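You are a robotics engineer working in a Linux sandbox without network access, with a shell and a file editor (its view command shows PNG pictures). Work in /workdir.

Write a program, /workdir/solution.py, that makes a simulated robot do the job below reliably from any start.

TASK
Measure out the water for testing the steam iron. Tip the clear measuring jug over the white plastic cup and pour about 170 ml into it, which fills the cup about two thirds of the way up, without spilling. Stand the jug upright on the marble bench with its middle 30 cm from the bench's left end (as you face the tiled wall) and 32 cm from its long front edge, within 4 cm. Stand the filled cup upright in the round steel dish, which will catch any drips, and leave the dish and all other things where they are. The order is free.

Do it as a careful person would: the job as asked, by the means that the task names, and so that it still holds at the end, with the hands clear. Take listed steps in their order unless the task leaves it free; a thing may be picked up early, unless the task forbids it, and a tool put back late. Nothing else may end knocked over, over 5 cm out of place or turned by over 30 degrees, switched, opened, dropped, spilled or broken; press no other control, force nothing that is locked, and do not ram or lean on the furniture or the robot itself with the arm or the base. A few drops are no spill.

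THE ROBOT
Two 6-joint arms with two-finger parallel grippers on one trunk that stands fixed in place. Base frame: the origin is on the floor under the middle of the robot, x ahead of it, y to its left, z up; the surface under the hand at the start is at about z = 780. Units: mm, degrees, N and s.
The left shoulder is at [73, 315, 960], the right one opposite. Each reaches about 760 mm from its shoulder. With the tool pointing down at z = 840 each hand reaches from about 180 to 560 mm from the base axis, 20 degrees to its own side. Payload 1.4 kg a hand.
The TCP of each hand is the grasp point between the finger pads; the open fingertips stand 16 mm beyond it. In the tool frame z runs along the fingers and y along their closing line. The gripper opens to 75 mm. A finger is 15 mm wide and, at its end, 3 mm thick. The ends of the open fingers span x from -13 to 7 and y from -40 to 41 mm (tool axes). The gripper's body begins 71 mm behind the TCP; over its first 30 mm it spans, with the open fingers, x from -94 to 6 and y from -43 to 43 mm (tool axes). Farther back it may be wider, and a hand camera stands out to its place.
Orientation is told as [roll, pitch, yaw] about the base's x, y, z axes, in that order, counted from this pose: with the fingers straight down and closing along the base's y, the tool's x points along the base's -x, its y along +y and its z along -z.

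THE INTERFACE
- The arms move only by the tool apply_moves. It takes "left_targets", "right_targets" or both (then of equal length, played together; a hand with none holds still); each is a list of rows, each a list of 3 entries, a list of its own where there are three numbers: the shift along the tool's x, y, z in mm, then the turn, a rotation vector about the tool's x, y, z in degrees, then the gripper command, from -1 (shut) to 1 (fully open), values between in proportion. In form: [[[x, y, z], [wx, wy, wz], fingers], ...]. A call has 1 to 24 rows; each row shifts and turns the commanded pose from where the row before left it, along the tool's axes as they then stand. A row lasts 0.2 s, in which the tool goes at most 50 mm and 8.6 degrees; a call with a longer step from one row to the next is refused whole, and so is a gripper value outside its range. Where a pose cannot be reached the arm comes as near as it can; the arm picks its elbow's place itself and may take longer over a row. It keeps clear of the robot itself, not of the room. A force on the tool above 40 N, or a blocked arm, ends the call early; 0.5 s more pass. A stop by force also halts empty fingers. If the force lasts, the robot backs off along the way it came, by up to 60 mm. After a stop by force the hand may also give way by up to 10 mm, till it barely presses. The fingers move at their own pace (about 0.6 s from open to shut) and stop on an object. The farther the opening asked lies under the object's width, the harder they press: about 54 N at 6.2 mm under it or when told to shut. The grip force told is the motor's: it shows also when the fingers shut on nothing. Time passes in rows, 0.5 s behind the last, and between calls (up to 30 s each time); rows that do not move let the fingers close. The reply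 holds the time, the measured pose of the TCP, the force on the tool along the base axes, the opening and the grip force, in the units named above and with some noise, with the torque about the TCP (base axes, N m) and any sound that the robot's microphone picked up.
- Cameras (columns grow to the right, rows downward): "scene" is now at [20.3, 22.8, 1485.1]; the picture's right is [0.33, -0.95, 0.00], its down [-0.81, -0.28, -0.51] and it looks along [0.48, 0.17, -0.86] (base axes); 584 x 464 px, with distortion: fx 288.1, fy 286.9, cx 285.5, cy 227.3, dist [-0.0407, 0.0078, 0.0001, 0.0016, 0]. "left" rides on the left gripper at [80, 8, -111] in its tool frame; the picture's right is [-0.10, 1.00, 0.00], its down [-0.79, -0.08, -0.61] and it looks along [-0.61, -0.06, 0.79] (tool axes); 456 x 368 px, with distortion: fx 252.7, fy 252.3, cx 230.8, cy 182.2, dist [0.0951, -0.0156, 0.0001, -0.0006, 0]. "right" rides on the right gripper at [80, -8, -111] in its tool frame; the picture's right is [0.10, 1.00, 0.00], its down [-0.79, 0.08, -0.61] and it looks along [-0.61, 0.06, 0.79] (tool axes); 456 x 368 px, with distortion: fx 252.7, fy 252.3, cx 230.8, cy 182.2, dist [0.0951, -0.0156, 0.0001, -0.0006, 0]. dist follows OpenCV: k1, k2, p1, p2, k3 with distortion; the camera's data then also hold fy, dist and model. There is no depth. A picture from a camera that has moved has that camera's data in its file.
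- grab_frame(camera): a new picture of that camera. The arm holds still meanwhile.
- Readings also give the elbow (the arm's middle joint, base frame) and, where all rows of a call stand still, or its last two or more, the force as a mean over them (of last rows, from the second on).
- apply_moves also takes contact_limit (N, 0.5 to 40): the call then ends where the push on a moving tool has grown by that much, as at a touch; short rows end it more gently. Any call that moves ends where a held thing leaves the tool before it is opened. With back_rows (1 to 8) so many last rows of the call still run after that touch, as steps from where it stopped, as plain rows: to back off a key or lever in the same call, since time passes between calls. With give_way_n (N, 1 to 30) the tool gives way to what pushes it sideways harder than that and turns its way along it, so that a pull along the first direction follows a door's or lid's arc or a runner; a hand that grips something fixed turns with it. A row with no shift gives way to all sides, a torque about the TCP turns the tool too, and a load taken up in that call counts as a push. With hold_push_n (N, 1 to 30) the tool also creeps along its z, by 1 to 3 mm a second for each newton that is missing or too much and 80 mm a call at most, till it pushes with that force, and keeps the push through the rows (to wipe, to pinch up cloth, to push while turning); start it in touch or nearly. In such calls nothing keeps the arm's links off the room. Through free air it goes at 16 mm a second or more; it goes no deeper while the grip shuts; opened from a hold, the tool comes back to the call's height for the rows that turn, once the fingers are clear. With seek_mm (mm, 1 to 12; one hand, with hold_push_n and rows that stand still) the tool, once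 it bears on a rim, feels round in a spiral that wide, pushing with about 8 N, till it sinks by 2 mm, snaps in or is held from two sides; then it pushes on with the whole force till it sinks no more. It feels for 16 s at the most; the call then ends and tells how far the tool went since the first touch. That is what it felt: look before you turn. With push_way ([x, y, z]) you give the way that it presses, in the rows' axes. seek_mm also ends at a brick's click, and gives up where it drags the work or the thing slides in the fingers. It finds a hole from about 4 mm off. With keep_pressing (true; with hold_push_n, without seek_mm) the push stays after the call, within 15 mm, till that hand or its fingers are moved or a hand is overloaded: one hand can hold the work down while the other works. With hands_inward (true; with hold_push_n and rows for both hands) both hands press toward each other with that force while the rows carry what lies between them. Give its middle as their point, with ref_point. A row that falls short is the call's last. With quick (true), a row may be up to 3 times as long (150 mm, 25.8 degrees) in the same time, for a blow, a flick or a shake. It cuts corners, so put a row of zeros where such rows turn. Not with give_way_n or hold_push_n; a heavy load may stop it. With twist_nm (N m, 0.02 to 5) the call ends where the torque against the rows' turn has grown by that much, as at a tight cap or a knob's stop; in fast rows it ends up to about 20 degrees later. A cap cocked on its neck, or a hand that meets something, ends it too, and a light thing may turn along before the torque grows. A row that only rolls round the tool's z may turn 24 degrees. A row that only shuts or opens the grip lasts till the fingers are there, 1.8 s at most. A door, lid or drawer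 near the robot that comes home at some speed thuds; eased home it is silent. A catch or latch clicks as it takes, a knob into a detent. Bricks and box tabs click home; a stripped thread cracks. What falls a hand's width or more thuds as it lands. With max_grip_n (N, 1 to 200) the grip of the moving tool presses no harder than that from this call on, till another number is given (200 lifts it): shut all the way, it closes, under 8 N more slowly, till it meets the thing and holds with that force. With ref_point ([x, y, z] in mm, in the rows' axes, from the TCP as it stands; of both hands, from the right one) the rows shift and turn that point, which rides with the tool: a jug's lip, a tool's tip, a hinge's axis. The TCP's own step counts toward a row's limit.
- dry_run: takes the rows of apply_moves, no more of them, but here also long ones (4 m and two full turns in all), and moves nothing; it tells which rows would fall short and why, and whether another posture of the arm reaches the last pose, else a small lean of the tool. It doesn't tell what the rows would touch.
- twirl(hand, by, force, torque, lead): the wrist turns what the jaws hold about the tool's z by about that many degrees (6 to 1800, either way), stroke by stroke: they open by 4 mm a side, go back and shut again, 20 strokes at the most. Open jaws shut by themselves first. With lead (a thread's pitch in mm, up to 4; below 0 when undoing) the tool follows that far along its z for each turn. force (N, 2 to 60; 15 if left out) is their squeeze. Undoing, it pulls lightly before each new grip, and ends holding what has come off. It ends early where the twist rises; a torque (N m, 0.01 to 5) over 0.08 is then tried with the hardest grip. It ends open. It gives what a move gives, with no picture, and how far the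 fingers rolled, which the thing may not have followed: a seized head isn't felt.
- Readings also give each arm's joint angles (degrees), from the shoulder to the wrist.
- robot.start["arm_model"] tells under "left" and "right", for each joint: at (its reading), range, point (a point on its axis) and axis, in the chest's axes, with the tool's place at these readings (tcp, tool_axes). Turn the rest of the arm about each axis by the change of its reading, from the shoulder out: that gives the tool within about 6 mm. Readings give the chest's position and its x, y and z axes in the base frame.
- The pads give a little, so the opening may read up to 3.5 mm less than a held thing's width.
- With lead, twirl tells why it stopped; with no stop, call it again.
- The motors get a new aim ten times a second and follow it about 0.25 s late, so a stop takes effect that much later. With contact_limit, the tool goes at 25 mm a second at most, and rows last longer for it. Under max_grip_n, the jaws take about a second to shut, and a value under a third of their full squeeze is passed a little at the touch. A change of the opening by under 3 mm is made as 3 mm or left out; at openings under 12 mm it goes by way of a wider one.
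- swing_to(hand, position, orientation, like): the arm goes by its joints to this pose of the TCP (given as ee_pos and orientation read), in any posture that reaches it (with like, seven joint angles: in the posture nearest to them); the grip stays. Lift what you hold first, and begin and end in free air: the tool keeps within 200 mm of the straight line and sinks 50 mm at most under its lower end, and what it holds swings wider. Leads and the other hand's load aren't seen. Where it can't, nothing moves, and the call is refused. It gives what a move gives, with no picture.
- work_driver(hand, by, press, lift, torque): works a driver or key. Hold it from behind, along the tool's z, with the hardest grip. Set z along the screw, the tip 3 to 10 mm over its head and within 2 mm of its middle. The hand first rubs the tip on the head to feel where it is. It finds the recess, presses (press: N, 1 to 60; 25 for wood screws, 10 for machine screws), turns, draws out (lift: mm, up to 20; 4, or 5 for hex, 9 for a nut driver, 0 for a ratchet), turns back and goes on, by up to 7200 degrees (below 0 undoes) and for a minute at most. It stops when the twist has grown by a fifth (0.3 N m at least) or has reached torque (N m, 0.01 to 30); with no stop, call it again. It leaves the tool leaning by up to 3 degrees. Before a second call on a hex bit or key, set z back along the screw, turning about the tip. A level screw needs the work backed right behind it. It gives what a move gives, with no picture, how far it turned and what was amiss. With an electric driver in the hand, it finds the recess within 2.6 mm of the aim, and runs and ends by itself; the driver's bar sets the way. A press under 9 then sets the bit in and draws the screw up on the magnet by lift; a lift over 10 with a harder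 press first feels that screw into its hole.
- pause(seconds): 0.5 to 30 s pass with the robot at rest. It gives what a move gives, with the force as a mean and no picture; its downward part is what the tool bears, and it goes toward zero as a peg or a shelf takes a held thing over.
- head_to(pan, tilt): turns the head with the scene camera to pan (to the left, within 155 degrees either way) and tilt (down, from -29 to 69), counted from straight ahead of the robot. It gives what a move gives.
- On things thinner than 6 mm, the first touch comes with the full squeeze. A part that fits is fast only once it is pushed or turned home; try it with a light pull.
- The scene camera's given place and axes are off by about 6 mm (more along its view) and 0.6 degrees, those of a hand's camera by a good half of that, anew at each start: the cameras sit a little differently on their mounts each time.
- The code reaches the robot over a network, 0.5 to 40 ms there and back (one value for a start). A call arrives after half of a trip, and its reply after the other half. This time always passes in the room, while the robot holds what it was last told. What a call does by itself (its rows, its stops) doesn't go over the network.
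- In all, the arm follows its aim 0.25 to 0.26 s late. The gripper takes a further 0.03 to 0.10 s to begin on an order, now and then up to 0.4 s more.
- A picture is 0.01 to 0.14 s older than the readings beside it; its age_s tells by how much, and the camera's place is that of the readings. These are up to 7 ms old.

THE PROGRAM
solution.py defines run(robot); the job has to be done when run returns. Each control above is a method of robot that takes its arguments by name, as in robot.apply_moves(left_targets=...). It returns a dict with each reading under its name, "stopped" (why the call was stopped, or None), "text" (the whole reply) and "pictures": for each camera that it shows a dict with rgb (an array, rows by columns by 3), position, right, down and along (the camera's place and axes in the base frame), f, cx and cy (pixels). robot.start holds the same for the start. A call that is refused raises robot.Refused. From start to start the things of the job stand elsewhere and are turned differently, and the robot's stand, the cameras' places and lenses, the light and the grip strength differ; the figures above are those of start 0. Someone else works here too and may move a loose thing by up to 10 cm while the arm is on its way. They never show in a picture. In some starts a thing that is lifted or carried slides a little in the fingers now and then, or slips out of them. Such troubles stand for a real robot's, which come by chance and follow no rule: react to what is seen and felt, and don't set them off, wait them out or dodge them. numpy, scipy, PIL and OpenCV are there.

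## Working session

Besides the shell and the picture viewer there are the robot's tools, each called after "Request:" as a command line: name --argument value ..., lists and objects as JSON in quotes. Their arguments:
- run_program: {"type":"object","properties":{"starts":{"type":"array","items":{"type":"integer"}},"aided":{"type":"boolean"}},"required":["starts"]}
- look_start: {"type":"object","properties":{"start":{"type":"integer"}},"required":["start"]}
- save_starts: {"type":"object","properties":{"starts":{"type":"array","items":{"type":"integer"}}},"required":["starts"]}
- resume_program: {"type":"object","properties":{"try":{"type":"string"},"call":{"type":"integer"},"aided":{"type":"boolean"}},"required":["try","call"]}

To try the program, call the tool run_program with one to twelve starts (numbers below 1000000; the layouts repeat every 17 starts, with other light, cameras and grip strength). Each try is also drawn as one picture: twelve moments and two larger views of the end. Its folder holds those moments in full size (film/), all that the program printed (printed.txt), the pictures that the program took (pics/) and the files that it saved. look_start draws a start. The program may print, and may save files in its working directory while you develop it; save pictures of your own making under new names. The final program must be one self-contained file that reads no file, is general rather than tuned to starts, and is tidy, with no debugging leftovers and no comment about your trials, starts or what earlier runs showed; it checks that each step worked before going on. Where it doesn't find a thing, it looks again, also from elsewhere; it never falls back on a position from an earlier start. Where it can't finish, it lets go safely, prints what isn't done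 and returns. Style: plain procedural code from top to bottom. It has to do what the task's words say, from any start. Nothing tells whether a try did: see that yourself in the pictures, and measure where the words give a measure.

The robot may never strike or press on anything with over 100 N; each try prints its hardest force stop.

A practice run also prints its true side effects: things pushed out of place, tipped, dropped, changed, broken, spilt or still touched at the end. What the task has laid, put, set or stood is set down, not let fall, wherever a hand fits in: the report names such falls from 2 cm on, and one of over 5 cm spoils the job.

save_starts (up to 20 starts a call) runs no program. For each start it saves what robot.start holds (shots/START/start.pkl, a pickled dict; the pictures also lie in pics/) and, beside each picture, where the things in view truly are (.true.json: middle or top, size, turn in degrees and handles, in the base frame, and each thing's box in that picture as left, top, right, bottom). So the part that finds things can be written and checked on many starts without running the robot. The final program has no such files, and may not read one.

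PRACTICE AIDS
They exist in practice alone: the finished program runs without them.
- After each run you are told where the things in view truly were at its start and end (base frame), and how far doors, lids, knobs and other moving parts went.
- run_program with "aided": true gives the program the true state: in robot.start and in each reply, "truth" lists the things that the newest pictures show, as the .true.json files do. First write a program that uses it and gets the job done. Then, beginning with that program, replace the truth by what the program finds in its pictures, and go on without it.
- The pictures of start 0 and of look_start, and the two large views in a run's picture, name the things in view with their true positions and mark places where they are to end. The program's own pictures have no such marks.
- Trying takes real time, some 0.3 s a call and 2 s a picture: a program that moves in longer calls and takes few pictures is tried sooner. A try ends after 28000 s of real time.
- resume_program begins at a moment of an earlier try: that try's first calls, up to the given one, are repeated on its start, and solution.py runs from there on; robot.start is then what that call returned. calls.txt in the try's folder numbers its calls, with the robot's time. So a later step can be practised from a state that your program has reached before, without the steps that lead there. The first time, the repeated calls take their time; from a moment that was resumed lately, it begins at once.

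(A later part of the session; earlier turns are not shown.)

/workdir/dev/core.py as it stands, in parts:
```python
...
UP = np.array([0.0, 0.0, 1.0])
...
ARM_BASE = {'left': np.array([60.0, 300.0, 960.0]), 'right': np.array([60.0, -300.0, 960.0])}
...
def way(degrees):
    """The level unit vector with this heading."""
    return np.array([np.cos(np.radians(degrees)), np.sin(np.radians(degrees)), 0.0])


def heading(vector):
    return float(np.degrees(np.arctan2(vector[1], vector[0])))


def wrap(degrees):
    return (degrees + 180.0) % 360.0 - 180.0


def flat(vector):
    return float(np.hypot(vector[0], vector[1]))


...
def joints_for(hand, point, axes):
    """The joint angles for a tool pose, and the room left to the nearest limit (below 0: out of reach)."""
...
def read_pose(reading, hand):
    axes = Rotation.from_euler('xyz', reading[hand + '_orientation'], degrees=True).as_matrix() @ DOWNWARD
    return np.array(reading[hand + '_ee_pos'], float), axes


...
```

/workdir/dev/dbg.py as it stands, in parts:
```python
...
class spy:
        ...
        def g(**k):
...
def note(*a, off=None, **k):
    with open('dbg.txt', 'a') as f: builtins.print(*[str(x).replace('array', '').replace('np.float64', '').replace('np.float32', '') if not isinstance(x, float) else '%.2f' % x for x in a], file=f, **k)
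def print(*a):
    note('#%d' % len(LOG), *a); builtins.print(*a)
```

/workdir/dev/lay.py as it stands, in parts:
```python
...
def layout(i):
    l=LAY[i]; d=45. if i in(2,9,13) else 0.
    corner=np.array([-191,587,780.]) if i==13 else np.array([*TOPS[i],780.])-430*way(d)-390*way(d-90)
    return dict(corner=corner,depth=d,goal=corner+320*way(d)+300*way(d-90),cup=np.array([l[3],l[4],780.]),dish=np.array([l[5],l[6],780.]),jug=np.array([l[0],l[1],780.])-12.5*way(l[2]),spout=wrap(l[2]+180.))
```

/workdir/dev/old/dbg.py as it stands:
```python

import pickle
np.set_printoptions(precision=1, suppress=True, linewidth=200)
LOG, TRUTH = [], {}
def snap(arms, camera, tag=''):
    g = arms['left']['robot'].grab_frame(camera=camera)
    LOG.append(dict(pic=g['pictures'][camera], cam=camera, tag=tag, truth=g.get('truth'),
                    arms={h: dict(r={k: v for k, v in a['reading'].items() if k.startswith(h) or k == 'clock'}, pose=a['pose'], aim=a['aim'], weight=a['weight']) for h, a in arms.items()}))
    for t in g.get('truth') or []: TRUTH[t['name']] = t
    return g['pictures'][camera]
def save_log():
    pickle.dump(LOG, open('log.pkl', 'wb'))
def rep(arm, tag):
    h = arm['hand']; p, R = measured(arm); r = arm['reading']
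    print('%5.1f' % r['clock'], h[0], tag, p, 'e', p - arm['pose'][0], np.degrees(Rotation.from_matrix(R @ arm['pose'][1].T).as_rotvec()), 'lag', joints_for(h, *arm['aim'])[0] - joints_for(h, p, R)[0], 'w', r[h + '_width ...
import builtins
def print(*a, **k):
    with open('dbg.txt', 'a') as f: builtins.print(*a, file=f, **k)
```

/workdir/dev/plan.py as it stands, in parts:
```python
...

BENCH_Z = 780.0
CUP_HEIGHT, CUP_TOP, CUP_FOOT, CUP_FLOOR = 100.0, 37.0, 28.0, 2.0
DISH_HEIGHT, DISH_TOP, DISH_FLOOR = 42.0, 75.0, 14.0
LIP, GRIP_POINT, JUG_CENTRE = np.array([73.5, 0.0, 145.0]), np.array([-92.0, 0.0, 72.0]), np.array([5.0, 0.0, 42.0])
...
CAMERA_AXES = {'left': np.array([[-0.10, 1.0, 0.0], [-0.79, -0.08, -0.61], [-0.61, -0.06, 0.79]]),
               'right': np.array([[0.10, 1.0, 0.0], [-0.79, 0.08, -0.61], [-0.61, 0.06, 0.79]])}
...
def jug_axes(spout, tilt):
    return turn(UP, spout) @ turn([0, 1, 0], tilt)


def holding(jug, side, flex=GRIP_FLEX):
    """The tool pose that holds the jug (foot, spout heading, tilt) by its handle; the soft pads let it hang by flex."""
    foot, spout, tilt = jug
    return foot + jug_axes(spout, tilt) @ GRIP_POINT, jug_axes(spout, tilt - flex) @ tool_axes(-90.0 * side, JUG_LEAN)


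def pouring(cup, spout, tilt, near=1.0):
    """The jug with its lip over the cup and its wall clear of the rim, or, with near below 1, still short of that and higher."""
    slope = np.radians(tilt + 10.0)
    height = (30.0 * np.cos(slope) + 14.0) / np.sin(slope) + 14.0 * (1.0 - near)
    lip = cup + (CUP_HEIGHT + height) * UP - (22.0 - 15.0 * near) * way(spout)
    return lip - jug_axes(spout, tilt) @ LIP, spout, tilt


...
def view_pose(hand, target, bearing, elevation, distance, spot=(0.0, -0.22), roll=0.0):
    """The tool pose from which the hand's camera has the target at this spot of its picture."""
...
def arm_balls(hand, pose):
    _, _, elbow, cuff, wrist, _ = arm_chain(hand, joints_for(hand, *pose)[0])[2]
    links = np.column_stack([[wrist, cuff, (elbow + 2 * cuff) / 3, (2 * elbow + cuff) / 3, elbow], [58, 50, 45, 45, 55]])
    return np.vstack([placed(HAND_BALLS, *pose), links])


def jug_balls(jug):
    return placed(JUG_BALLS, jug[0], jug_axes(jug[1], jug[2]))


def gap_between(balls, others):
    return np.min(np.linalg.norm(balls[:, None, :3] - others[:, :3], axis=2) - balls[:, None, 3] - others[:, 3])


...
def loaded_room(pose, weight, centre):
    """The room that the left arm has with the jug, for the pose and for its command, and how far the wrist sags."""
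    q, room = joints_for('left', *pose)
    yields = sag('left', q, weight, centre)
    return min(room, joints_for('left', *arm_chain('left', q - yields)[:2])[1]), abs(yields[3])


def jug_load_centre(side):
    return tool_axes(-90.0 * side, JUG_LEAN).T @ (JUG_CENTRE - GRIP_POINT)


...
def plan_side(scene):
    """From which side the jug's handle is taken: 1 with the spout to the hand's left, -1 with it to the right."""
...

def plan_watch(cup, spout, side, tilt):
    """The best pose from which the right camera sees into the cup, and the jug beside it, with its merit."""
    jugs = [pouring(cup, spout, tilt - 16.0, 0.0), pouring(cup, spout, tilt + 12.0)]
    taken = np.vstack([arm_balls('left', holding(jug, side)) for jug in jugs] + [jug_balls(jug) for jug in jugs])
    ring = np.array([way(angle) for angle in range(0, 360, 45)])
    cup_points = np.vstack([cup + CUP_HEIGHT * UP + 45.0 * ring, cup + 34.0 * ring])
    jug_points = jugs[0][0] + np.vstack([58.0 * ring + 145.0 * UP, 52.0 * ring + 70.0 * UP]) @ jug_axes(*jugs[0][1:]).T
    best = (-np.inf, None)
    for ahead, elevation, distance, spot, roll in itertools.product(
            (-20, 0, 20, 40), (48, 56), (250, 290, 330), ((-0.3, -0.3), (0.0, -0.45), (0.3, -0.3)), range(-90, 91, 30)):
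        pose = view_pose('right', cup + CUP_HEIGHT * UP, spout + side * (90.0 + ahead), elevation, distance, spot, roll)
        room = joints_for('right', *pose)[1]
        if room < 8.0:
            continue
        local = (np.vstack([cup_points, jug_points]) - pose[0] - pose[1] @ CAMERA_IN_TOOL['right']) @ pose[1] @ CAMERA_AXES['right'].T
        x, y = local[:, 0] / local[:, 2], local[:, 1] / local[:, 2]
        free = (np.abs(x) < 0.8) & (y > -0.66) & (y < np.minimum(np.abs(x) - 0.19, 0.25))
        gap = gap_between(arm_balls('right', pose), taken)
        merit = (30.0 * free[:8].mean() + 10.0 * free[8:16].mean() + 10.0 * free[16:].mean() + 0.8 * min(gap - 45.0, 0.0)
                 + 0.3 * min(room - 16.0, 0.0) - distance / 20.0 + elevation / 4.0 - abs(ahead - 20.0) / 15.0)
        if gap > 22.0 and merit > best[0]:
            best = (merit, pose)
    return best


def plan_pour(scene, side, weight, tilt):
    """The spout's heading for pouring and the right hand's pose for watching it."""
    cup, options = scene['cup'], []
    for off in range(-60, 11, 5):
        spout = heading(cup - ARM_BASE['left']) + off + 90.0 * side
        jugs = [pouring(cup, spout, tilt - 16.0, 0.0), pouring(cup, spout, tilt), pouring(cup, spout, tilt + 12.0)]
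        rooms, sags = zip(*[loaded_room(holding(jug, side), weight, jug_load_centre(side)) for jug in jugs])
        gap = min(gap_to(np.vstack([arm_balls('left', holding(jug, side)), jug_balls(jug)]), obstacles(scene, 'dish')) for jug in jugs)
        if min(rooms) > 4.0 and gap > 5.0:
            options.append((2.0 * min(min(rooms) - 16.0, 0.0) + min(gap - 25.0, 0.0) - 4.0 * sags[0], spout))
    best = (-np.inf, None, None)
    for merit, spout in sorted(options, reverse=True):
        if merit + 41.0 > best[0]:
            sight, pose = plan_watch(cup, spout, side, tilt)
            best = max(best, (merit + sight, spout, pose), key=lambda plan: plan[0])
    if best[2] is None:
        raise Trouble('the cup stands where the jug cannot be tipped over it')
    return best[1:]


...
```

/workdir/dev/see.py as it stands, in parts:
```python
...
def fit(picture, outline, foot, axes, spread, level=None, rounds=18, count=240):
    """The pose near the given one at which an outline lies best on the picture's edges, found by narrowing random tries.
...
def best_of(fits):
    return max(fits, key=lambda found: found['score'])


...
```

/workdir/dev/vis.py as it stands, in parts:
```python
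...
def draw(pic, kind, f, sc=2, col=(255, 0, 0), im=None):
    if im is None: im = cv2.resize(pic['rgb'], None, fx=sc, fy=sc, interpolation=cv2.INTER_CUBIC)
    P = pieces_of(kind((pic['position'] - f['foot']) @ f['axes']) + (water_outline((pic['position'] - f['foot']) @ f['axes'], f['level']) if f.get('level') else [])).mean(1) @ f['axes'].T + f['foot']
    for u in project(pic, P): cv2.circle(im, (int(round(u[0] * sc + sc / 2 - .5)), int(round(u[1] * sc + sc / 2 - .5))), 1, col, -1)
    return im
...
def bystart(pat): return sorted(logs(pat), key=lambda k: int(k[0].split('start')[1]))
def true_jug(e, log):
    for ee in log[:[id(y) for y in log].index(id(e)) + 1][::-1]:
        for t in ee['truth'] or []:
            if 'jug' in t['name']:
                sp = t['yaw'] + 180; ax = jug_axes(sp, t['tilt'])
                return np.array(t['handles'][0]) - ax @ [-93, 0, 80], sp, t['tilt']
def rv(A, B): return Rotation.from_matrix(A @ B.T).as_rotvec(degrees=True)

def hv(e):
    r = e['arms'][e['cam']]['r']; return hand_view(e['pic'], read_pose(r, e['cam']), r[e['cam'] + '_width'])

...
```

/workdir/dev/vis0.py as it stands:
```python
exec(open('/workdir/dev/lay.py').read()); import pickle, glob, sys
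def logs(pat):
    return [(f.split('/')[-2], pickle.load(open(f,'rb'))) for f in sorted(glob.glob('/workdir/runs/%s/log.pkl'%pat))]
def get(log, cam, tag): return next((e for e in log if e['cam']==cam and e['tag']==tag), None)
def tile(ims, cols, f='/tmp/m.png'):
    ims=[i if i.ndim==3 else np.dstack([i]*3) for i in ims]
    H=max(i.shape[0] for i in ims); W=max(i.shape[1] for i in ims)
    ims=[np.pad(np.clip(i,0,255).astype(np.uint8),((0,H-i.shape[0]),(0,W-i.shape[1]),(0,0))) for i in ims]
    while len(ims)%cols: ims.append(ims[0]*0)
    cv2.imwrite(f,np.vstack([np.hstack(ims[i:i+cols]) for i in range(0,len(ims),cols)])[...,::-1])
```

```bash
cd /workdir/dev; cat > /tmp/t.py <<'E'
exec(open('/workdir/dev/vis.py').read())
ims = []
for name, log in bystart('03[349]*'):
    for tag in ('gripped', 'stood'):
        e = get(log, 'left', tag)
        if e is None: continue
        r = e['arms']['left']['r']
        if not 8 < r['left_width'] < 13: continue
        pic = hv(e); p, R = read_pose(r, 'left'); foot, sp, tilt = true_jug(e, log)
        side = 1 if wrap(sp - heading(R[:, 2])) > 0 else -1
        H = holding((np.zeros(3), 0, 0), side, 0)[1]; A = R @ H.T; F = p - A @ GRIP_POINT
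        t0 = time.time()
        fs = [fit(pic, jug_outline, F - d * A[:, 2], A, [3, 3, 4, 2.5, 2.5, 2, 0], None, 12, 200) for d in (-12, 0, 12, 24, 36, 48)]
        f = best_of(fs)
        print(name, tag, side, [('%.2f' % g['score'], round(((p - g['foot']) @ g['axes'] - GRIP_POINT)[2])) for g in fs], (p - f['foot']) @ f['axes'] - GRIP_POINT, rv(f['axes'], A) @ A, '%.1f' % (time.time() - t0))
        ims.append(draw(pic, jug_outline, f, 1)[::-1, ::-1])
tile(ims[:9], 3)
E
python /tmp/t.py
```

```text
034_start17 gripped 1 [('0.30', -18), ('0.28', -8), ('0.22', 9), ('0.15', 18), ('0.16', 27), ('0.23', 45)] [  1.8  -4.8 -17.7] [ 1.3  1.3 -2.3] 0.3
034_start17 stood 1 [('0.11', -12), ('0.27', -4), ('0.21', 7), ('0.14', 21), ('0.13', 30), ('0.30', 54)] [-5.8 -1.5 54.4] [-0.7  0.7 -1.2] 0.3
039_start17 gripped 1 [('0.25', -8), ('0.29', -9), ('0.19', 9), ('0.20', 14), ('0.17', 27), ('0.25', 45)] [ 1.   1.7 -9.4] [ 1.1  4.7 -1.5] 0.3
039_start17 stood 1 [('0.24', -8), ('0.30', -11), ('0.24', 7), ('0.22', 15), ('0.12', 34), ('0.21', 52)] [ -1.2   3.4 -10.9] [ 1.9  5.4 -0.2] 0.3
034_start19 gripped -1 [('0.21', -4), ('0.34', 4), ('0.35', 3), ('0.25', 23), ('0.23', 35), ('0.16', 44)] [ 0.3 -7.3  3.5] [-0.9  1.7 -2.6] 0.3
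034_start19 stood -1 [('0.27', -8), ('0.34', 3), ('0.36', 3), ('0.25', 26), ('0.27', 29), ('0.24', 43)] [ 1.1 -5.2  3.3] [ 1.1  1.6 -4. ] 0.3
039_start19 gripped -1 [('0.27', 2), ('0.40', 1), ('0.40', 1), ('0.25', 23), ('0.23', 32), ('0.24', 49)] [ 1.  -6.6  0.7] [-1.5  2.2 -3.4] 0.3
039_start19 stood -1 [('0.33', 0), ('0.39', 1), ('0.42', 1), ('0.28', 26), ('0.29', 33), ('0.32', 53)] [ 1.4 -5.4  1.1] [-0.8  2.  -3. ] 0.3
034_start21 gripped 1 [('0.20', -9), ('0.26', -2), ('0.24', 1), ('0.18', 21), ('0.25', 32), ('0.21', 42)] [ 1.2 -6.1 -2. ] [-2.4  2.1 -1. ] 0.3
034_start21 stood 1 [('0.30', -10), ('0.26', -9), ('0.20', -1), ('0.20', 18), ('0.15', 31), ('0.25', 49)] [ -2.3   7.6 -10.2] [0.1 3.3 3. ] 0.3
033_start22 gripped 1 [('0.20', -14), ('0.22', -5), ('0.27', -1), ('0.21', 25), ('0.24', 31), ('0.23', 43)] [-8.7  4.7 -0.9] [-0.1  1.4  0.1] 0.3
033_start22 stood 1 [('0.21', -17), ('0.34', 1), ('0.36', 8), ('0.26', 13), ('0.24', 30), ('0.20', 41)] [-3.7 -1.5  7.7] [ 1.7  2.8 -0.7] 0.3
034_start23 gripped -1 [('0.28', -3), ('0.34', -7), ('0.18', 8), ('0.17', 19), ('0.15', 29), ('0.21', 43)] [ 2.  -3.6 -7.2] [ 0.8  3.4 -2.6] 0.3
034_start23 stood -1 [('0.33', -7), ('0.34', -7), ('0.16', 14), ('0.17', 18), ('0.23', 41), ('0.20', 49)] [ 1.8 -5.3 -7.3] [ 1.1  2.7 -3.1] 0.3
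034_start24 gripped 1 [('0.17', -13), ('0.28', -10), ('0.19', 3), ('0.19', 19), ('0.26', 39), ('0.32', 54)] [-5.9 -2.3 54. ] [-5.   0.2  0.2] 0.3
034_start24 stood 1 [('0.23', -14), ('0.29', -13), ('0.26', -2), ('0.12', 20), ('0.24', 39), ('0.26', 40)] [ -0.3  -3.2 -12.9] [-2.   4.9 -0.5] 0.3
034_start25 gripped -1 [('0.35', -7), ('0.31', -7), ('0.22', 11), ('0.24', 13), ('0.14', 31), ('0.27', 49)] [-1.   1.3 -6.9] [ 3.8  1.5 -0.8] 0.3
034_start25 stood -1 [('0.29', -8), ('0.31', 3), ('0.31', 3), ('0.22', 19), ('0.23', 27), ('0.26', 44)] [-1.3 -0.1  2.7] [ 1.9  2.2 -1.2] 0.3
```

View /tmp/m.png

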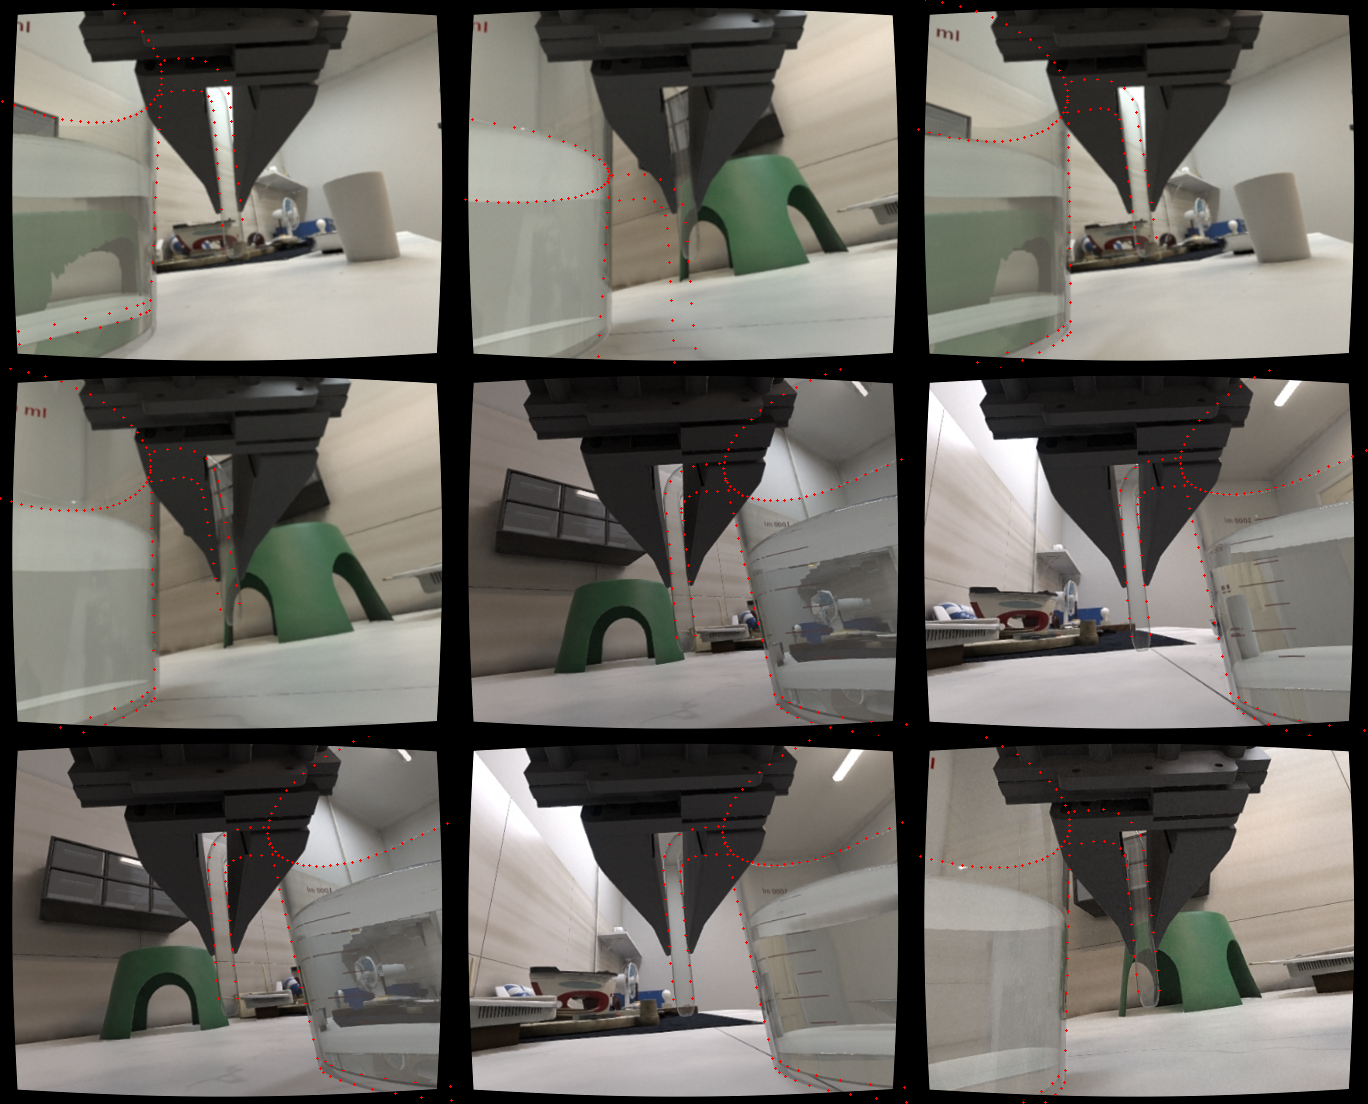

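```bash
cd /workdir/dev; python - <<'E'
s = open('plan.py').read()
s = s.replace("height = (30.0 * np.cos(slope) + 14.0) / np.sin(slope) + 14.0 * (1.0 - near)", "height = (30.0 * np.cos(slope) + 14.0) / np.sin(slope) + 20.0 * (1.0 - near)")
s = s.replace("(22.0 - 15.0 * near) * way(spout)", "(45.0 - 38.0 * near) * way(spout)")
a, b = s.index('def plan_watch('), s.index('def plan_pour(')
s = s[:a] + '''def open_share(cup, jug, eye):
    """The share of the cup's inner wall, where the water is to rise, that an eye sees past the jug."""
    ring = np.array([way(angle) for angle in range(0, 360, 20)])
    hull = jug[0] + np.vstack([58.0 * ring + 145.0 * UP, 52.0 * ring + 60.0 * UP, LIP]) @ jug_axes(*jug[1:]).T
    wall = np.array([cup + 32.0 * way(heading(cup - eye) + angle) + height * UP for angle in range(-60, 61, 20) for height in (58.0, 74.0)])
    hull, wall = [np.float32(eye + (points - eye) * ((cup[2] + CUP_HEIGHT - eye[2]) / (points[:, 2:] - eye[2])))[:, :2] for points in (hull, wall)]
    hull = cv2.convexHull(np.ascontiguousarray(hull))
    return np.mean([cv2.pointPolygonTest(hull, point.tolist(), True) < -3.0 and flat(point - cup[:2]) < CUP_TOP - 3.0 for point in wall])


def plan_watch(cup, spout, side, tilt):
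    """The best pose from which the right camera sees into the cup, and the jug beside it, with its merit."""
    jugs = [pouring(cup, spout, tilt - 17.0, 0.0), pouring(cup, spout, tilt - 8.0), pouring(cup, spout, tilt + 9.0)]
    taken = np.vstack([arm_balls('left', holding(jug, side)) for jug in jugs] + [jug_balls(jug) for jug in jugs])
    ring = np.array([way(angle) for angle in range(0, 360, 45)])
    cup_points = np.vstack([cup + CUP_HEIGHT * UP + 45.0 * ring, cup + 34.0 * ring])
    jug_points = jugs[0][0] + np.vstack([58.0 * ring + 145.0 * UP, 52.0 * ring + 70.0 * UP]) @ jug_axes(*jugs[0][1:]).T
    best = (-np.inf, None)
    for ahead, elevation, distance in itertools.product((0, 15, 30, 45), (46, 51, 56), (250, 290, 330)):
        bearing = spout + side * (90.0 + ahead)
        eye = cup + CUP_HEIGHT * UP - distance * (np.cos(np.radians(elevation)) * way(bearing) - np.sin(np.radians(elevation)) * UP)
        sight = 25.0 * (open_share(cup, jugs[2], eye) - 1.0) - distance / 20.0 + elevation / 4.0 - abs(ahead - 20.0) / 15.0
        for spot, roll in itertools.product(((-0.3, -0.3), (0.0, -0.45), (0.3, -0.3)), range(-90, 91, 30)):
            pose = view_pose('right', cup + CUP_HEIGHT * UP, bearing, elevation, distance, spot, roll)
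            room = joints_for('right', *pose)[1]
            if room < 8.0:
                continue
            local = (np.vstack([cup_points, jug_points]) - eye) @ pose[1] @ CAMERA_AXES['right'].T
            x, y = local[:, 0] / local[:, 2], local[:, 1] / local[:, 2]
            free = (np.abs(x) < 0.8) & (y > -0.66) & (y < np.minimum(np.abs(x) - 0.19, 0.25))
            gap = gap_between(arm_balls('right', pose), taken)
            merit = (sight + 30.0 * free[:8].mean() + 10.0 * free[8:16].mean() + 10.0 * free[16:].mean()
                     + 0.8 * min(gap - 45.0, 0.0) + 0.3 * min(room - 16.0, 0.0))
            if gap > 22.0 and merit > best[0]:
                best = (merit, pose)
                WHY[round(spout)] = (round(merit), ahead, elevation, distance, spot, roll, round(room), round(gap), round(open_share(cup, jugs[2], eye), 2), free[:8].mean(), free[8:16].mean(), free[16:].mean())  #dbg
    return best


''' + s[b:]
s = s.replace("jugs = [pouring(cup, spout, tilt - 16.0, 0.0), pouring(cup, spout, tilt), pouring(cup, spout, tilt + 12.0)]", "jugs = [pouring(cup, spout, tilt - 17.0, 0.0), pouring(cup, spout, tilt), pouring(cup, spout, tilt + 12.0)]")
s = s.replace("BENCH_Z = 780.0\n", "BENCH_Z = 780.0\nWHY = {}  #dbg\n")
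open('plan.py', 'w').write(s)
E
cat > /tmp/t.py <<'E'
exec(open('/workdir/dev/vis.py').read())
for i in range(17):
    S = layout(i); t0=time.time(); side = plan_side(S); WHY.clear()
    a, w = plan_pour(S, side, 7, 47.5)
    print(i, side, 'off', round(wrap(a - 90 * side - heading(S['cup'] - ARM_BASE['left']))), WHY[round(a)], [round(loaded_room(holding(j, side), 7, jug_load_centre(side))[0]) for j in (pouring(S['cup'], a, 30, 0), pouring(S['cup'], a, 58))], '%.1f' % (time.time() - t0))
E
python /tmp/t.py | sed 's/np.float64//g'
```

```text
0 1 off -45 (42, 15, 51, 290, (0.3, -0.3), -30, 25, 62, (1.0), (1.0), (1.0), (0.4375)) [20, 18] 1.6
1 1 off -45 (42, 15, 51, 290, (0.3, -0.3), -30, 26, 62, (1.0), (1.0), (1.0), (0.4375)) [23, 18] 1.3
2 -1 off 0 (45, 45, 46, 250, (0.3, -0.3), -30, 25, 45, (1.0), (1.0), (1.0), (0.75)) [24, 38] 0.3
3 1 off -45 (41, 0, 51, 290, (0.3, -0.3), -30, 20, 45, (1.0), (1.0), (1.0), (0.375)) [31, 19] 0.3
4 1 off -50 (38, 0, 46, 290, (0.3, -0.3), -30, 12, 54, (1.0), (1.0), (1.0), (0.375)) [34, 14] 2.7
5 1 off -45 (41, 15, 51, 290, (0.3, -0.3), -30, 12, 62, (1.0), (1.0), (1.0), (0.4375)) [34, 20] 1.1
6 -1 off -25 (49, 15, 56, 290, (0.3, -0.3), -30, 37, 54, (1.0), (1.0), (1.0), (1.0)) [23, 56] 0.4
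7 1 off -45 (42, 15, 51, 290, (0.3, -0.3), -30, 18, 62, (1.0), (1.0), (1.0), (0.4375)) [36, 20] 1.1
8 -1 off -25 (49, 15, 56, 290, (0.3, -0.3), -30, 31, 54, (1.0), (1.0), (1.0), (1.0)) [22, 57] 0.3
9 -1 off 5 (45, 45, 46, 250, (0.3, -0.3), -30, 16, 45, (1.0), (1.0), (1.0), (0.75)) [19, 28] 0.3
10 1 off -45 (42, 15, 51, 290, (0.3, -0.3), -30, 22, 62, (1.0), (1.0), (1.0), (0.4375)) [19, 17] 1.4
11 1 off -45 (42, 15, 51, 290, (0.3, -0.3), -30, 24, 62, (1.0), (1.0), (1.0), (0.4375)) [34, 20] 1.1
12 -1 off -50 (49, 15, 56, 290, (0.3, -0.3), -30, 25, 54, (1.0), (1.0), (1.0), (1.0)) [19, 33] 0.4
13 -1 off -45 (49, 15, 56, 290, (0.3, -0.3), -30, 16, 54, (1.0), (1.0), (1.0), (1.0)) [16, 21] 0.4
14 -1 off -50 (49, 15, 56, 290, (0.3, -0.3), -30, 28, 54, (1.0), (1.0), (1.0), (1.0)) [16, 33] 0.4
15 -1 off -30 (49, 15, 56, 290, (0.3, -0.3), -30, 34, 54, (1.0), (1.0), (1.0), (1.0)) [17, 56] 0.3
16 1 off -55 (35, 0, 46, 290, (0.3, -0.3), -60, 8, 48, (1.0), (1.0), (1.0), (0.125)) [26, 9] 3.2
```

```bash
cd /workdir; ls; ls dev; wc -l dev/*.py
```

```text
__pycache__
dev
pics
runs
shots
solution.py
start0
a1.py
a2.py
a3.py
a4.py
base.py
core.py
counter
dbg.py
e1.py
e10.py
e11.py
e12.py
e13.py
e14.py
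e15.py
e16.py
e2.py
e3.py
e4.py
e5.py
e6.py
e7.py
e8.py
e9.py
ex.py
fit0.py
job.py
lay.py
mk.sh
mont.py
old
oldcam.py
plan.py
plan0.py
plan1.py
plan2.py
pr.sh
rp.sh
s1.py
see.py
shape.py
shape2.py
show.sh
vis.py
vis0.py
wl.py
    77 dev/a1.py
    82 dev/a2.py
   122 dev/a3.py
   101 dev/a4.py
    58 dev/base.py
   223 dev/core.py
    35 dev/dbg.py
    54 dev/e1.py
    37 dev/e10.py
    30 dev/e11.py
    15 dev/e12.py
    18 dev/e13.py
    28 dev/e14.py
    26 dev/e15.py
    15 dev/e16.py
    41 dev/e2.py
    23 dev/e3.py
    34 dev/e4.py
    25 dev/e5.py
    29 dev/e6.py
    39 dev/e7.py
    25 dev/e8.py
    22 dev/e9.py
    70 dev/ex.py
    46 dev/fit0.py
   311 dev/job.py
     8 dev/lay.py
    31 dev/mont.py
    27 dev/oldcam.py
   275 dev/plan.py
    22 dev/plan0.py
    49 dev/plan1.py
    13 dev/plan2.py
    14 dev/s1.py
   237 dev/see.py
    42 dev/shape.py
    39 dev/shape2.py
    26 dev/vis.py
    10 dev/vis0.py
    23 dev/wl.py
  2402 total
```

```bash
cd /workdir/dev; cat core.py; cat mk.sh; cat dbg.py
```

```text
import itertools

import numpy as np
import cv2
from scipy.spatial.transform import Rotation, Slerp

UP = np.array([0.0, 0.0, 1.0])
DOWNWARD = np.diag([-1.0, 1.0, -1.0])
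HANDS = ('left', 'right')

# The arms: link lengths (mm), joint limits (degrees), stiffness (N m / rad) and friction (degrees).
ARM_BASE = {'left': np.array([60.0, 300.0, 960.0]), 'right': np.array([60.0, -300.0, 960.0])}
SHOULDER, UPPER_ARM, FOREARM, WRIST, HAND, HAND_OFFSET, ELBOW_ZERO = 20.0, 264.0, 252.2, 74.0, 166.3, 43.8, 13.8
JOINT_LOW = np.array([-148.0, -88.0, 2.0, -88.0, -88.0, -118.0])
JOINT_HIGH = np.array([148.0, 118.0, 175.0, 88.0, 88.0, 118.0])
STIFFNESS = np.array([80.0, 80.0, 80.0, 11.5, 11.0, 11.0])
FRICTION = np.array([0.2, 0.4, 0.3, 0.3, 0.25, 0.3])
LOAD_FRICTION = 0.2
CAMERA_IN_TOOL = {'left': np.array([80.0, 8.0, -111.0]), 'right': np.array([80.0, -8.0, -111.0])}


class Trouble(Exception):
    """A step did not work."""


# ---------------------------------------------------------------- geometry

def turn(axis, degrees):
    axis = np.asarray(axis, float)
    return Rotation.from_rotvec(axis / np.linalg.norm(axis) * np.radians(degrees)).as_matrix()


def way(degrees):
    """The level unit vector with this heading."""
    return np.array([np.cos(np.radians(degrees)), np.sin(np.radians(degrees)), 0.0])


def heading(vector):
    return float(np.degrees(np.arctan2(vector[1], vector[0])))


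def wrap(degrees):
    return (degrees + 180.0) % 360.0 - 180.0


def flat(vector):
    return float(np.hypot(vector[0], vector[1]))


def tool_axes(toward, lean):
    """The tool leaning from straight down toward a heading, its camera underneath."""
    return turn(UP, toward) @ turn([0, 1, 0], -lean) @ DOWNWARD


def ease(t):
    t = np.clip(t, 0.0, 1.0)
    return t * t * (3.0 - 2.0 * t)


# ---------------------------------------------------------------- arm model

def joints_for(hand, point, axes):
    """The joint angles for a tool pose, and the room left to the nearest limit (below 0: out of reach)."""
    along, side = axes[:, 2], axes[:, 0]
    wrist = point - HAND * along - HAND_OFFSET * side - ARM_BASE[hand]
    swing = heading(wrist)
    out, across = way(swing), way(swing + 90.0)
    pitch = np.arctan2(-along[2], along @ out)
    r, z = flat(wrist) - SHOULDER - WRIST * np.cos(pitch), wrist[2] + WRIST * np.sin(pitch)
    span = np.hypot(r, z)
    d = np.clip(span, 30.0, UPPER_ARM + FOREARM - 1e-6)
    lift = np.arctan2(z, r) + np.arccos((UPPER_ARM ** 2 + d ** 2 - FOREARM ** 2) / (2 * UPPER_ARM * d))
    bend = np.pi - np.arccos((UPPER_ARM ** 2 + FOREARM ** 2 - d ** 2) / (2 * UPPER_ARM * FOREARM))
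    unrolled = -(np.sin(pitch) * out + np.cos(pitch) * UP)
    roll = np.arctan2(np.cross(unrolled, side) @ along, unrolled @ side)
    q = np.array([swing, 90.0 - np.degrees(lift), np.degrees(bend) + ELBOW_ZERO, np.degrees(pitch + lift - bend) - ELBOW_ZERO,
                  np.degrees(np.arcsin(np.clip(along @ across, -1, 1))), np.degrees(roll)])
    return q, min(np.min(q - JOINT_LOW), np.min(JOINT_HIGH - q), (UPPER_ARM + FOREARM - span) / 2.0)


def arm_chain(hand, q):
    """The tool pose at these joint angles, and a point on each joint with its axis."""
    out, across = way(q[0]), way(q[0] + 90.0)
    lift = np.radians(90.0 - q[1])
    fore = lift - np.radians(q[2] - ELBOW_ZERO)
    pitch, side_turn, roll = np.radians(q[3] + ELBOW_ZERO) - fore, np.radians(q[4]), np.radians(q[5])
    shoulder = ARM_BASE[hand] + SHOULDER * out
    elbow = shoulder + UPPER_ARM * (np.cos(lift) * out + np.sin(lift) * UP)
    cuff = elbow + FOREARM * (np.cos(fore) * out + np.sin(fore) * UP)
    forward, unrolled = np.cos(pitch) * out - np.sin(pitch) * UP, -(np.sin(pitch) * out + np.cos(pitch) * UP)
    wrist = cuff + WRIST * forward
    along = np.cos(side_turn) * forward + np.sin(side_turn) * across
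    side = np.cos(roll) * unrolled + np.sin(roll) * np.cross(along, unrolled)
    points = np.array([ARM_BASE[hand], shoulder, elbow, cuff, wrist, wrist])
    point = wrist + HAND * along + HAND_OFFSET * side
    return point, np.column_stack([side, np.cross(along, side), along]), points, np.array([UP, across, across, across, -unrolled, along])


def sag(hand, q, weight, centre):
    """How far each joint yields to a weight whose centre is given in the tool's axes."""
    point, axes, points, joint_axes = arm_chain(hand, q)
    torque = np.sum(joint_axes * np.cross(point + axes @ centre - points, -weight * UP), axis=1) / 1000.0
    return np.degrees(torque / STIFFNESS)


# ---------------------------------------------------------------- moving

def read_pose(reading, hand):
    axes = Rotation.from_euler('xyz', reading[hand + '_orientation'], degrees=True).as_matrix() @ DOWNWARD
    return np.array(reading[hand + '_ee_pos'], float), axes


def new_arm(robot, hand):
    """What is kept about an arm: its last reading, the pose meant, the pose commanded and what it bears."""
    pose = read_pose(robot.start, hand)
    return {'robot': robot, 'hand': hand, 'reading': robot.start, 'pose': pose, 'aim': pose, 'opening': 75.0,
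            'trim': np.zeros(6), 'drag': np.zeros(6), 'weight': 0.0, 'centre': np.zeros(3), 'widths': None}


def measured(arm):
    return read_pose(arm['reading'], arm['hand'])


def send(arm, aims, **options):
    """Play commanded poses, one a row. Gives the reason if the robot stopped early."""
    rows, reached = [], []
    point, axes = arm['aim']
    fingers = float(np.clip(arm['opening'] / 37.5 - 1.0, -1.0, 1.0))
    for next_point, next_axes in aims:
        shift, spin = next_point - point, Rotation.from_matrix(axes.T @ next_axes).as_rotvec()
        parts = int(max(np.linalg.norm(shift) / 48.0, np.degrees(np.linalg.norm(spin)) / 8.3)) + 1
        for _ in range(parts):
            rows.append([(axes.T @ shift / parts).tolist(), np.degrees(spin / parts).tolist(), fingers])
            point, axes = point + shift / parts, axes @ Rotation.from_rotvec(spin / parts).as_matrix()
            reached.append((point, axes))
    for first in range(0, len(rows), 24):
        arm['reading'] = arm['robot'].apply_moves(**{arm['hand'] + '_targets': rows[first:first + 24]}, **options)
        arm['aim'] = reached[min(first + 24, len(rows)) - 1]
        if arm['reading']['stopped']:
            return arm['reading']['stopped']
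    return None


def holds(arm):
    """Whether the fingers are as far apart as the thing that they have taken."""
    return arm['widths'] is not None and arm['widths'][0] < arm['reading'][arm['hand'] + '_width'] < arm['widths'][1]


def check(arm, stopped):
    """After a move: take up the arm's true pose and report it if the arm was stopped or has lost what it held."""
    lost = arm['widths'] is not None and not holds(arm)
    if lost:
        arm['widths'], arm['weight'], arm['trim'] = None, 0.0, np.zeros(6)
    if stopped:
        q = joints_for(arm['hand'], *measured(arm))[0]
        arm['aim'] = arm_chain(arm['hand'], q - sag(arm['hand'], q, arm['weight'], arm['centre']))[:2]
    if lost or stopped:
        arm['pose'] = measured(arm)
        raise Trouble('the %s hand %s' % (arm['hand'], 'lost its hold' if lost else 'was stopped: ' + stopped))


def follow(arm, poses, learn=True):
    """Lead the tool through poses, one a row, allowing for sag and friction."""
    hand = arm['hand']
    last = joints_for(hand, *measured(arm))[0]
    drag, aims = np.zeros(6), []
    for pose in poses:
        q = joints_for(hand, *pose)[0]
        moving = np.abs(q - last) > 0.12
        drag[moving], last[moving] = np.sign(q - last)[moving], q[moving]
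        yields = sag(hand, q, arm['weight'], arm['centre'])
        rest = q - yields + arm['trim']
        aims.append(arm_chain(hand, rest + drag * (FRICTION + LOAD_FRICTION * np.abs(yields)))[:2])
    arm['pose'] = poses[-1]
    check(arm, send(arm, aims + [aims[-1], arm_chain(hand, rest)[:2]]))
    if learn:
        arm['trim'] = np.clip(arm['trim'] + 0.7 * np.abs(drag) * (q - joints_for(hand, *measured(arm))[0]), -3.0, 3.0)


def bear(arm, pose, learn=True):
    """Swing the heavily laden arm by its joints to a pose near by, allowing for sag and friction."""
    hand = arm['hand']
    q = joints_for(hand, *pose)[0]
    step = q - joints_for(hand, *arm['pose'])[0]
    arm['drag'] = np.where(np.abs(step) > 0.12, np.sign(step), arm['drag'])
    yields = sag(hand, q, arm['weight'], arm['centre'])
    slack = 0.4 * (FRICTION + LOAD_FRICTION * np.abs(yields))
    aim = arm_chain(hand, q - yields + arm['trim'] + arm['drag'] * slack)[:2]
    arm['reading'] = arm['robot'].swing_to(hand=hand, position=aim[0].tolist(), like=arm['reading'][hand + '_joint angles'],
                                           orientation=Rotation.from_matrix(aim[1] @ DOWNWARD).as_euler('xyz', degrees=True).tolist())
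    arm['pose'], arm['aim'] = pose, aim
    check(arm, arm['reading']['stopped'])
    if learn:
        miss = q - joints_for(hand, *measured(arm))[0]
        arm['trim'] = np.clip(arm['trim'] + 0.5 * (miss - np.clip(miss, -slack, slack)), -4.0, 4.0)


def line(start, end, speed=25.0, spin=5.0):
    """Poses on a straight line, eased at both ends; speed and spin are a row's mean step."""
    rotvec = Rotation.from_matrix(start[1].T @ end[1]).as_rotvec()
    count = int(max(np.linalg.norm(end[0] - start[0]) / speed, np.degrees(np.linalg.norm(rotvec)) / spin)) + 1
    return [(start[0] + t * (end[0] - start[0]), start[1] @ Rotation.from_rotvec(t * rotvec).as_matrix())
            for t in ease(np.arange(1, count + 1) / count)]


def arc(hand, start, end):
    """Poses on the way that the joints take when they all turn evenly."""
    first, last = joints_for(hand, *start)[0], joints_for(hand, *end)[0]
    count = int(np.abs(last - first).max() / 4.5) + 1
    return [arm_chain(hand, first + t * (last - first))[:2] for t in ease(np.arange(1, count + 1) / count)]


def glide(arm, pose, speed):
    """Go straight to a pose, and correct until the readings agree with it."""
    follow(arm, line(arm['pose'], pose, speed))
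    for _ in range(3):
        if np.linalg.norm(measured(arm)[0] - pose[0]) > 2.0:
            follow(arm, [pose])


def set_fingers(arm, opening, **options):
    arm['opening'] = opening
    send(arm, [arm['aim']] * 5, **options)
#!/bin/bash
# mk.sh [final]
cd /workdir/dev
if [ "$1" = final ]; then cat head.py core.py plan.py see.py job.py | grep -v '#dbg$' > ../solution.py
else cat core.py plan.py see.py dbg.py job.py > ../solution.py; fi
python -m py_compile ../solution.py && wc -l ../solution.py


import pickle, builtins, sys, traceback
np.set_printoptions(precision=1, suppress=True, linewidth=200)
LOG, TRUTH, LAST = [], {}, {}
NAMES = {'jug': 'measuring jug', 'cup': 'plastic cup', 'dish': 'steel parts dish'}
class spy:
    def __init__(s, robot):
        s.r = robot; LAST.update(robot.start)
    def __getattr__(s, name):
        f = getattr(s.r, name)
        if name in ('start', 'Refused'): return f
        def g(**k):
            r = f(**k)
            if name == 'grab_frame':
                cam = k['camera']; st = [x.name for x in traceback.extract_stack()]
                LOG.append(dict(pic=r['pictures'][cam], cam=cam, tag=' '.join(n for n in st if n in ('survey', 'serve_jug', 'serve_cup', 'close_in', 'pour')), truth=r.get('truth'),
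                                arms={h: dict(r={k: v for k, v in LAST.items() if k.startswith(h) or k == 'clock'}) for h in HANDS}))
                for t in r.get('truth') or []: TRUTH[t['name']] = t
            else:
                LAST.update(r)
                with open('replies.txt', 'a') as f2: builtins.print(name, {a: b for a, b in k.items() if 'targets' not in a and a != 'like'}, [x.name for x in traceback.extract_stack()][-5:-1], r['text'].replace('\n', ' | '), file=f2)
                if r.get('stopped'): note('STOP', name, r['stopped'])
            return r
        return g
def finish():
    pickle.dump(LOG, open('log.pkl', 'wb'))
def rv(A, B): return Rotation.from_matrix(A @ B.T).as_rotvec(degrees=True)
def rep(arm, tag):
    h = arm['hand']; p, R = measured(arm); r = arm['reading']
    note('%5.1f' % r['clock'], h[0], tag, p, 'e', p - arm['pose'][0], rv(R, arm['pose'][1]), 'trim', arm['trim'], 'w', r[h + '_width'])
def note(*a, off=None, **k):
    with open('dbg.txt', 'a') as f: builtins.print(*[str(x).replace('array', '').replace('np.float64', '').replace('np.float32', '') if not isinstance(x, float) else '%.2f' % x for x in a], file=f, **k)
def print(*a):
    note('#%d' % len(LOG), *a); builtins.print(*a)
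```

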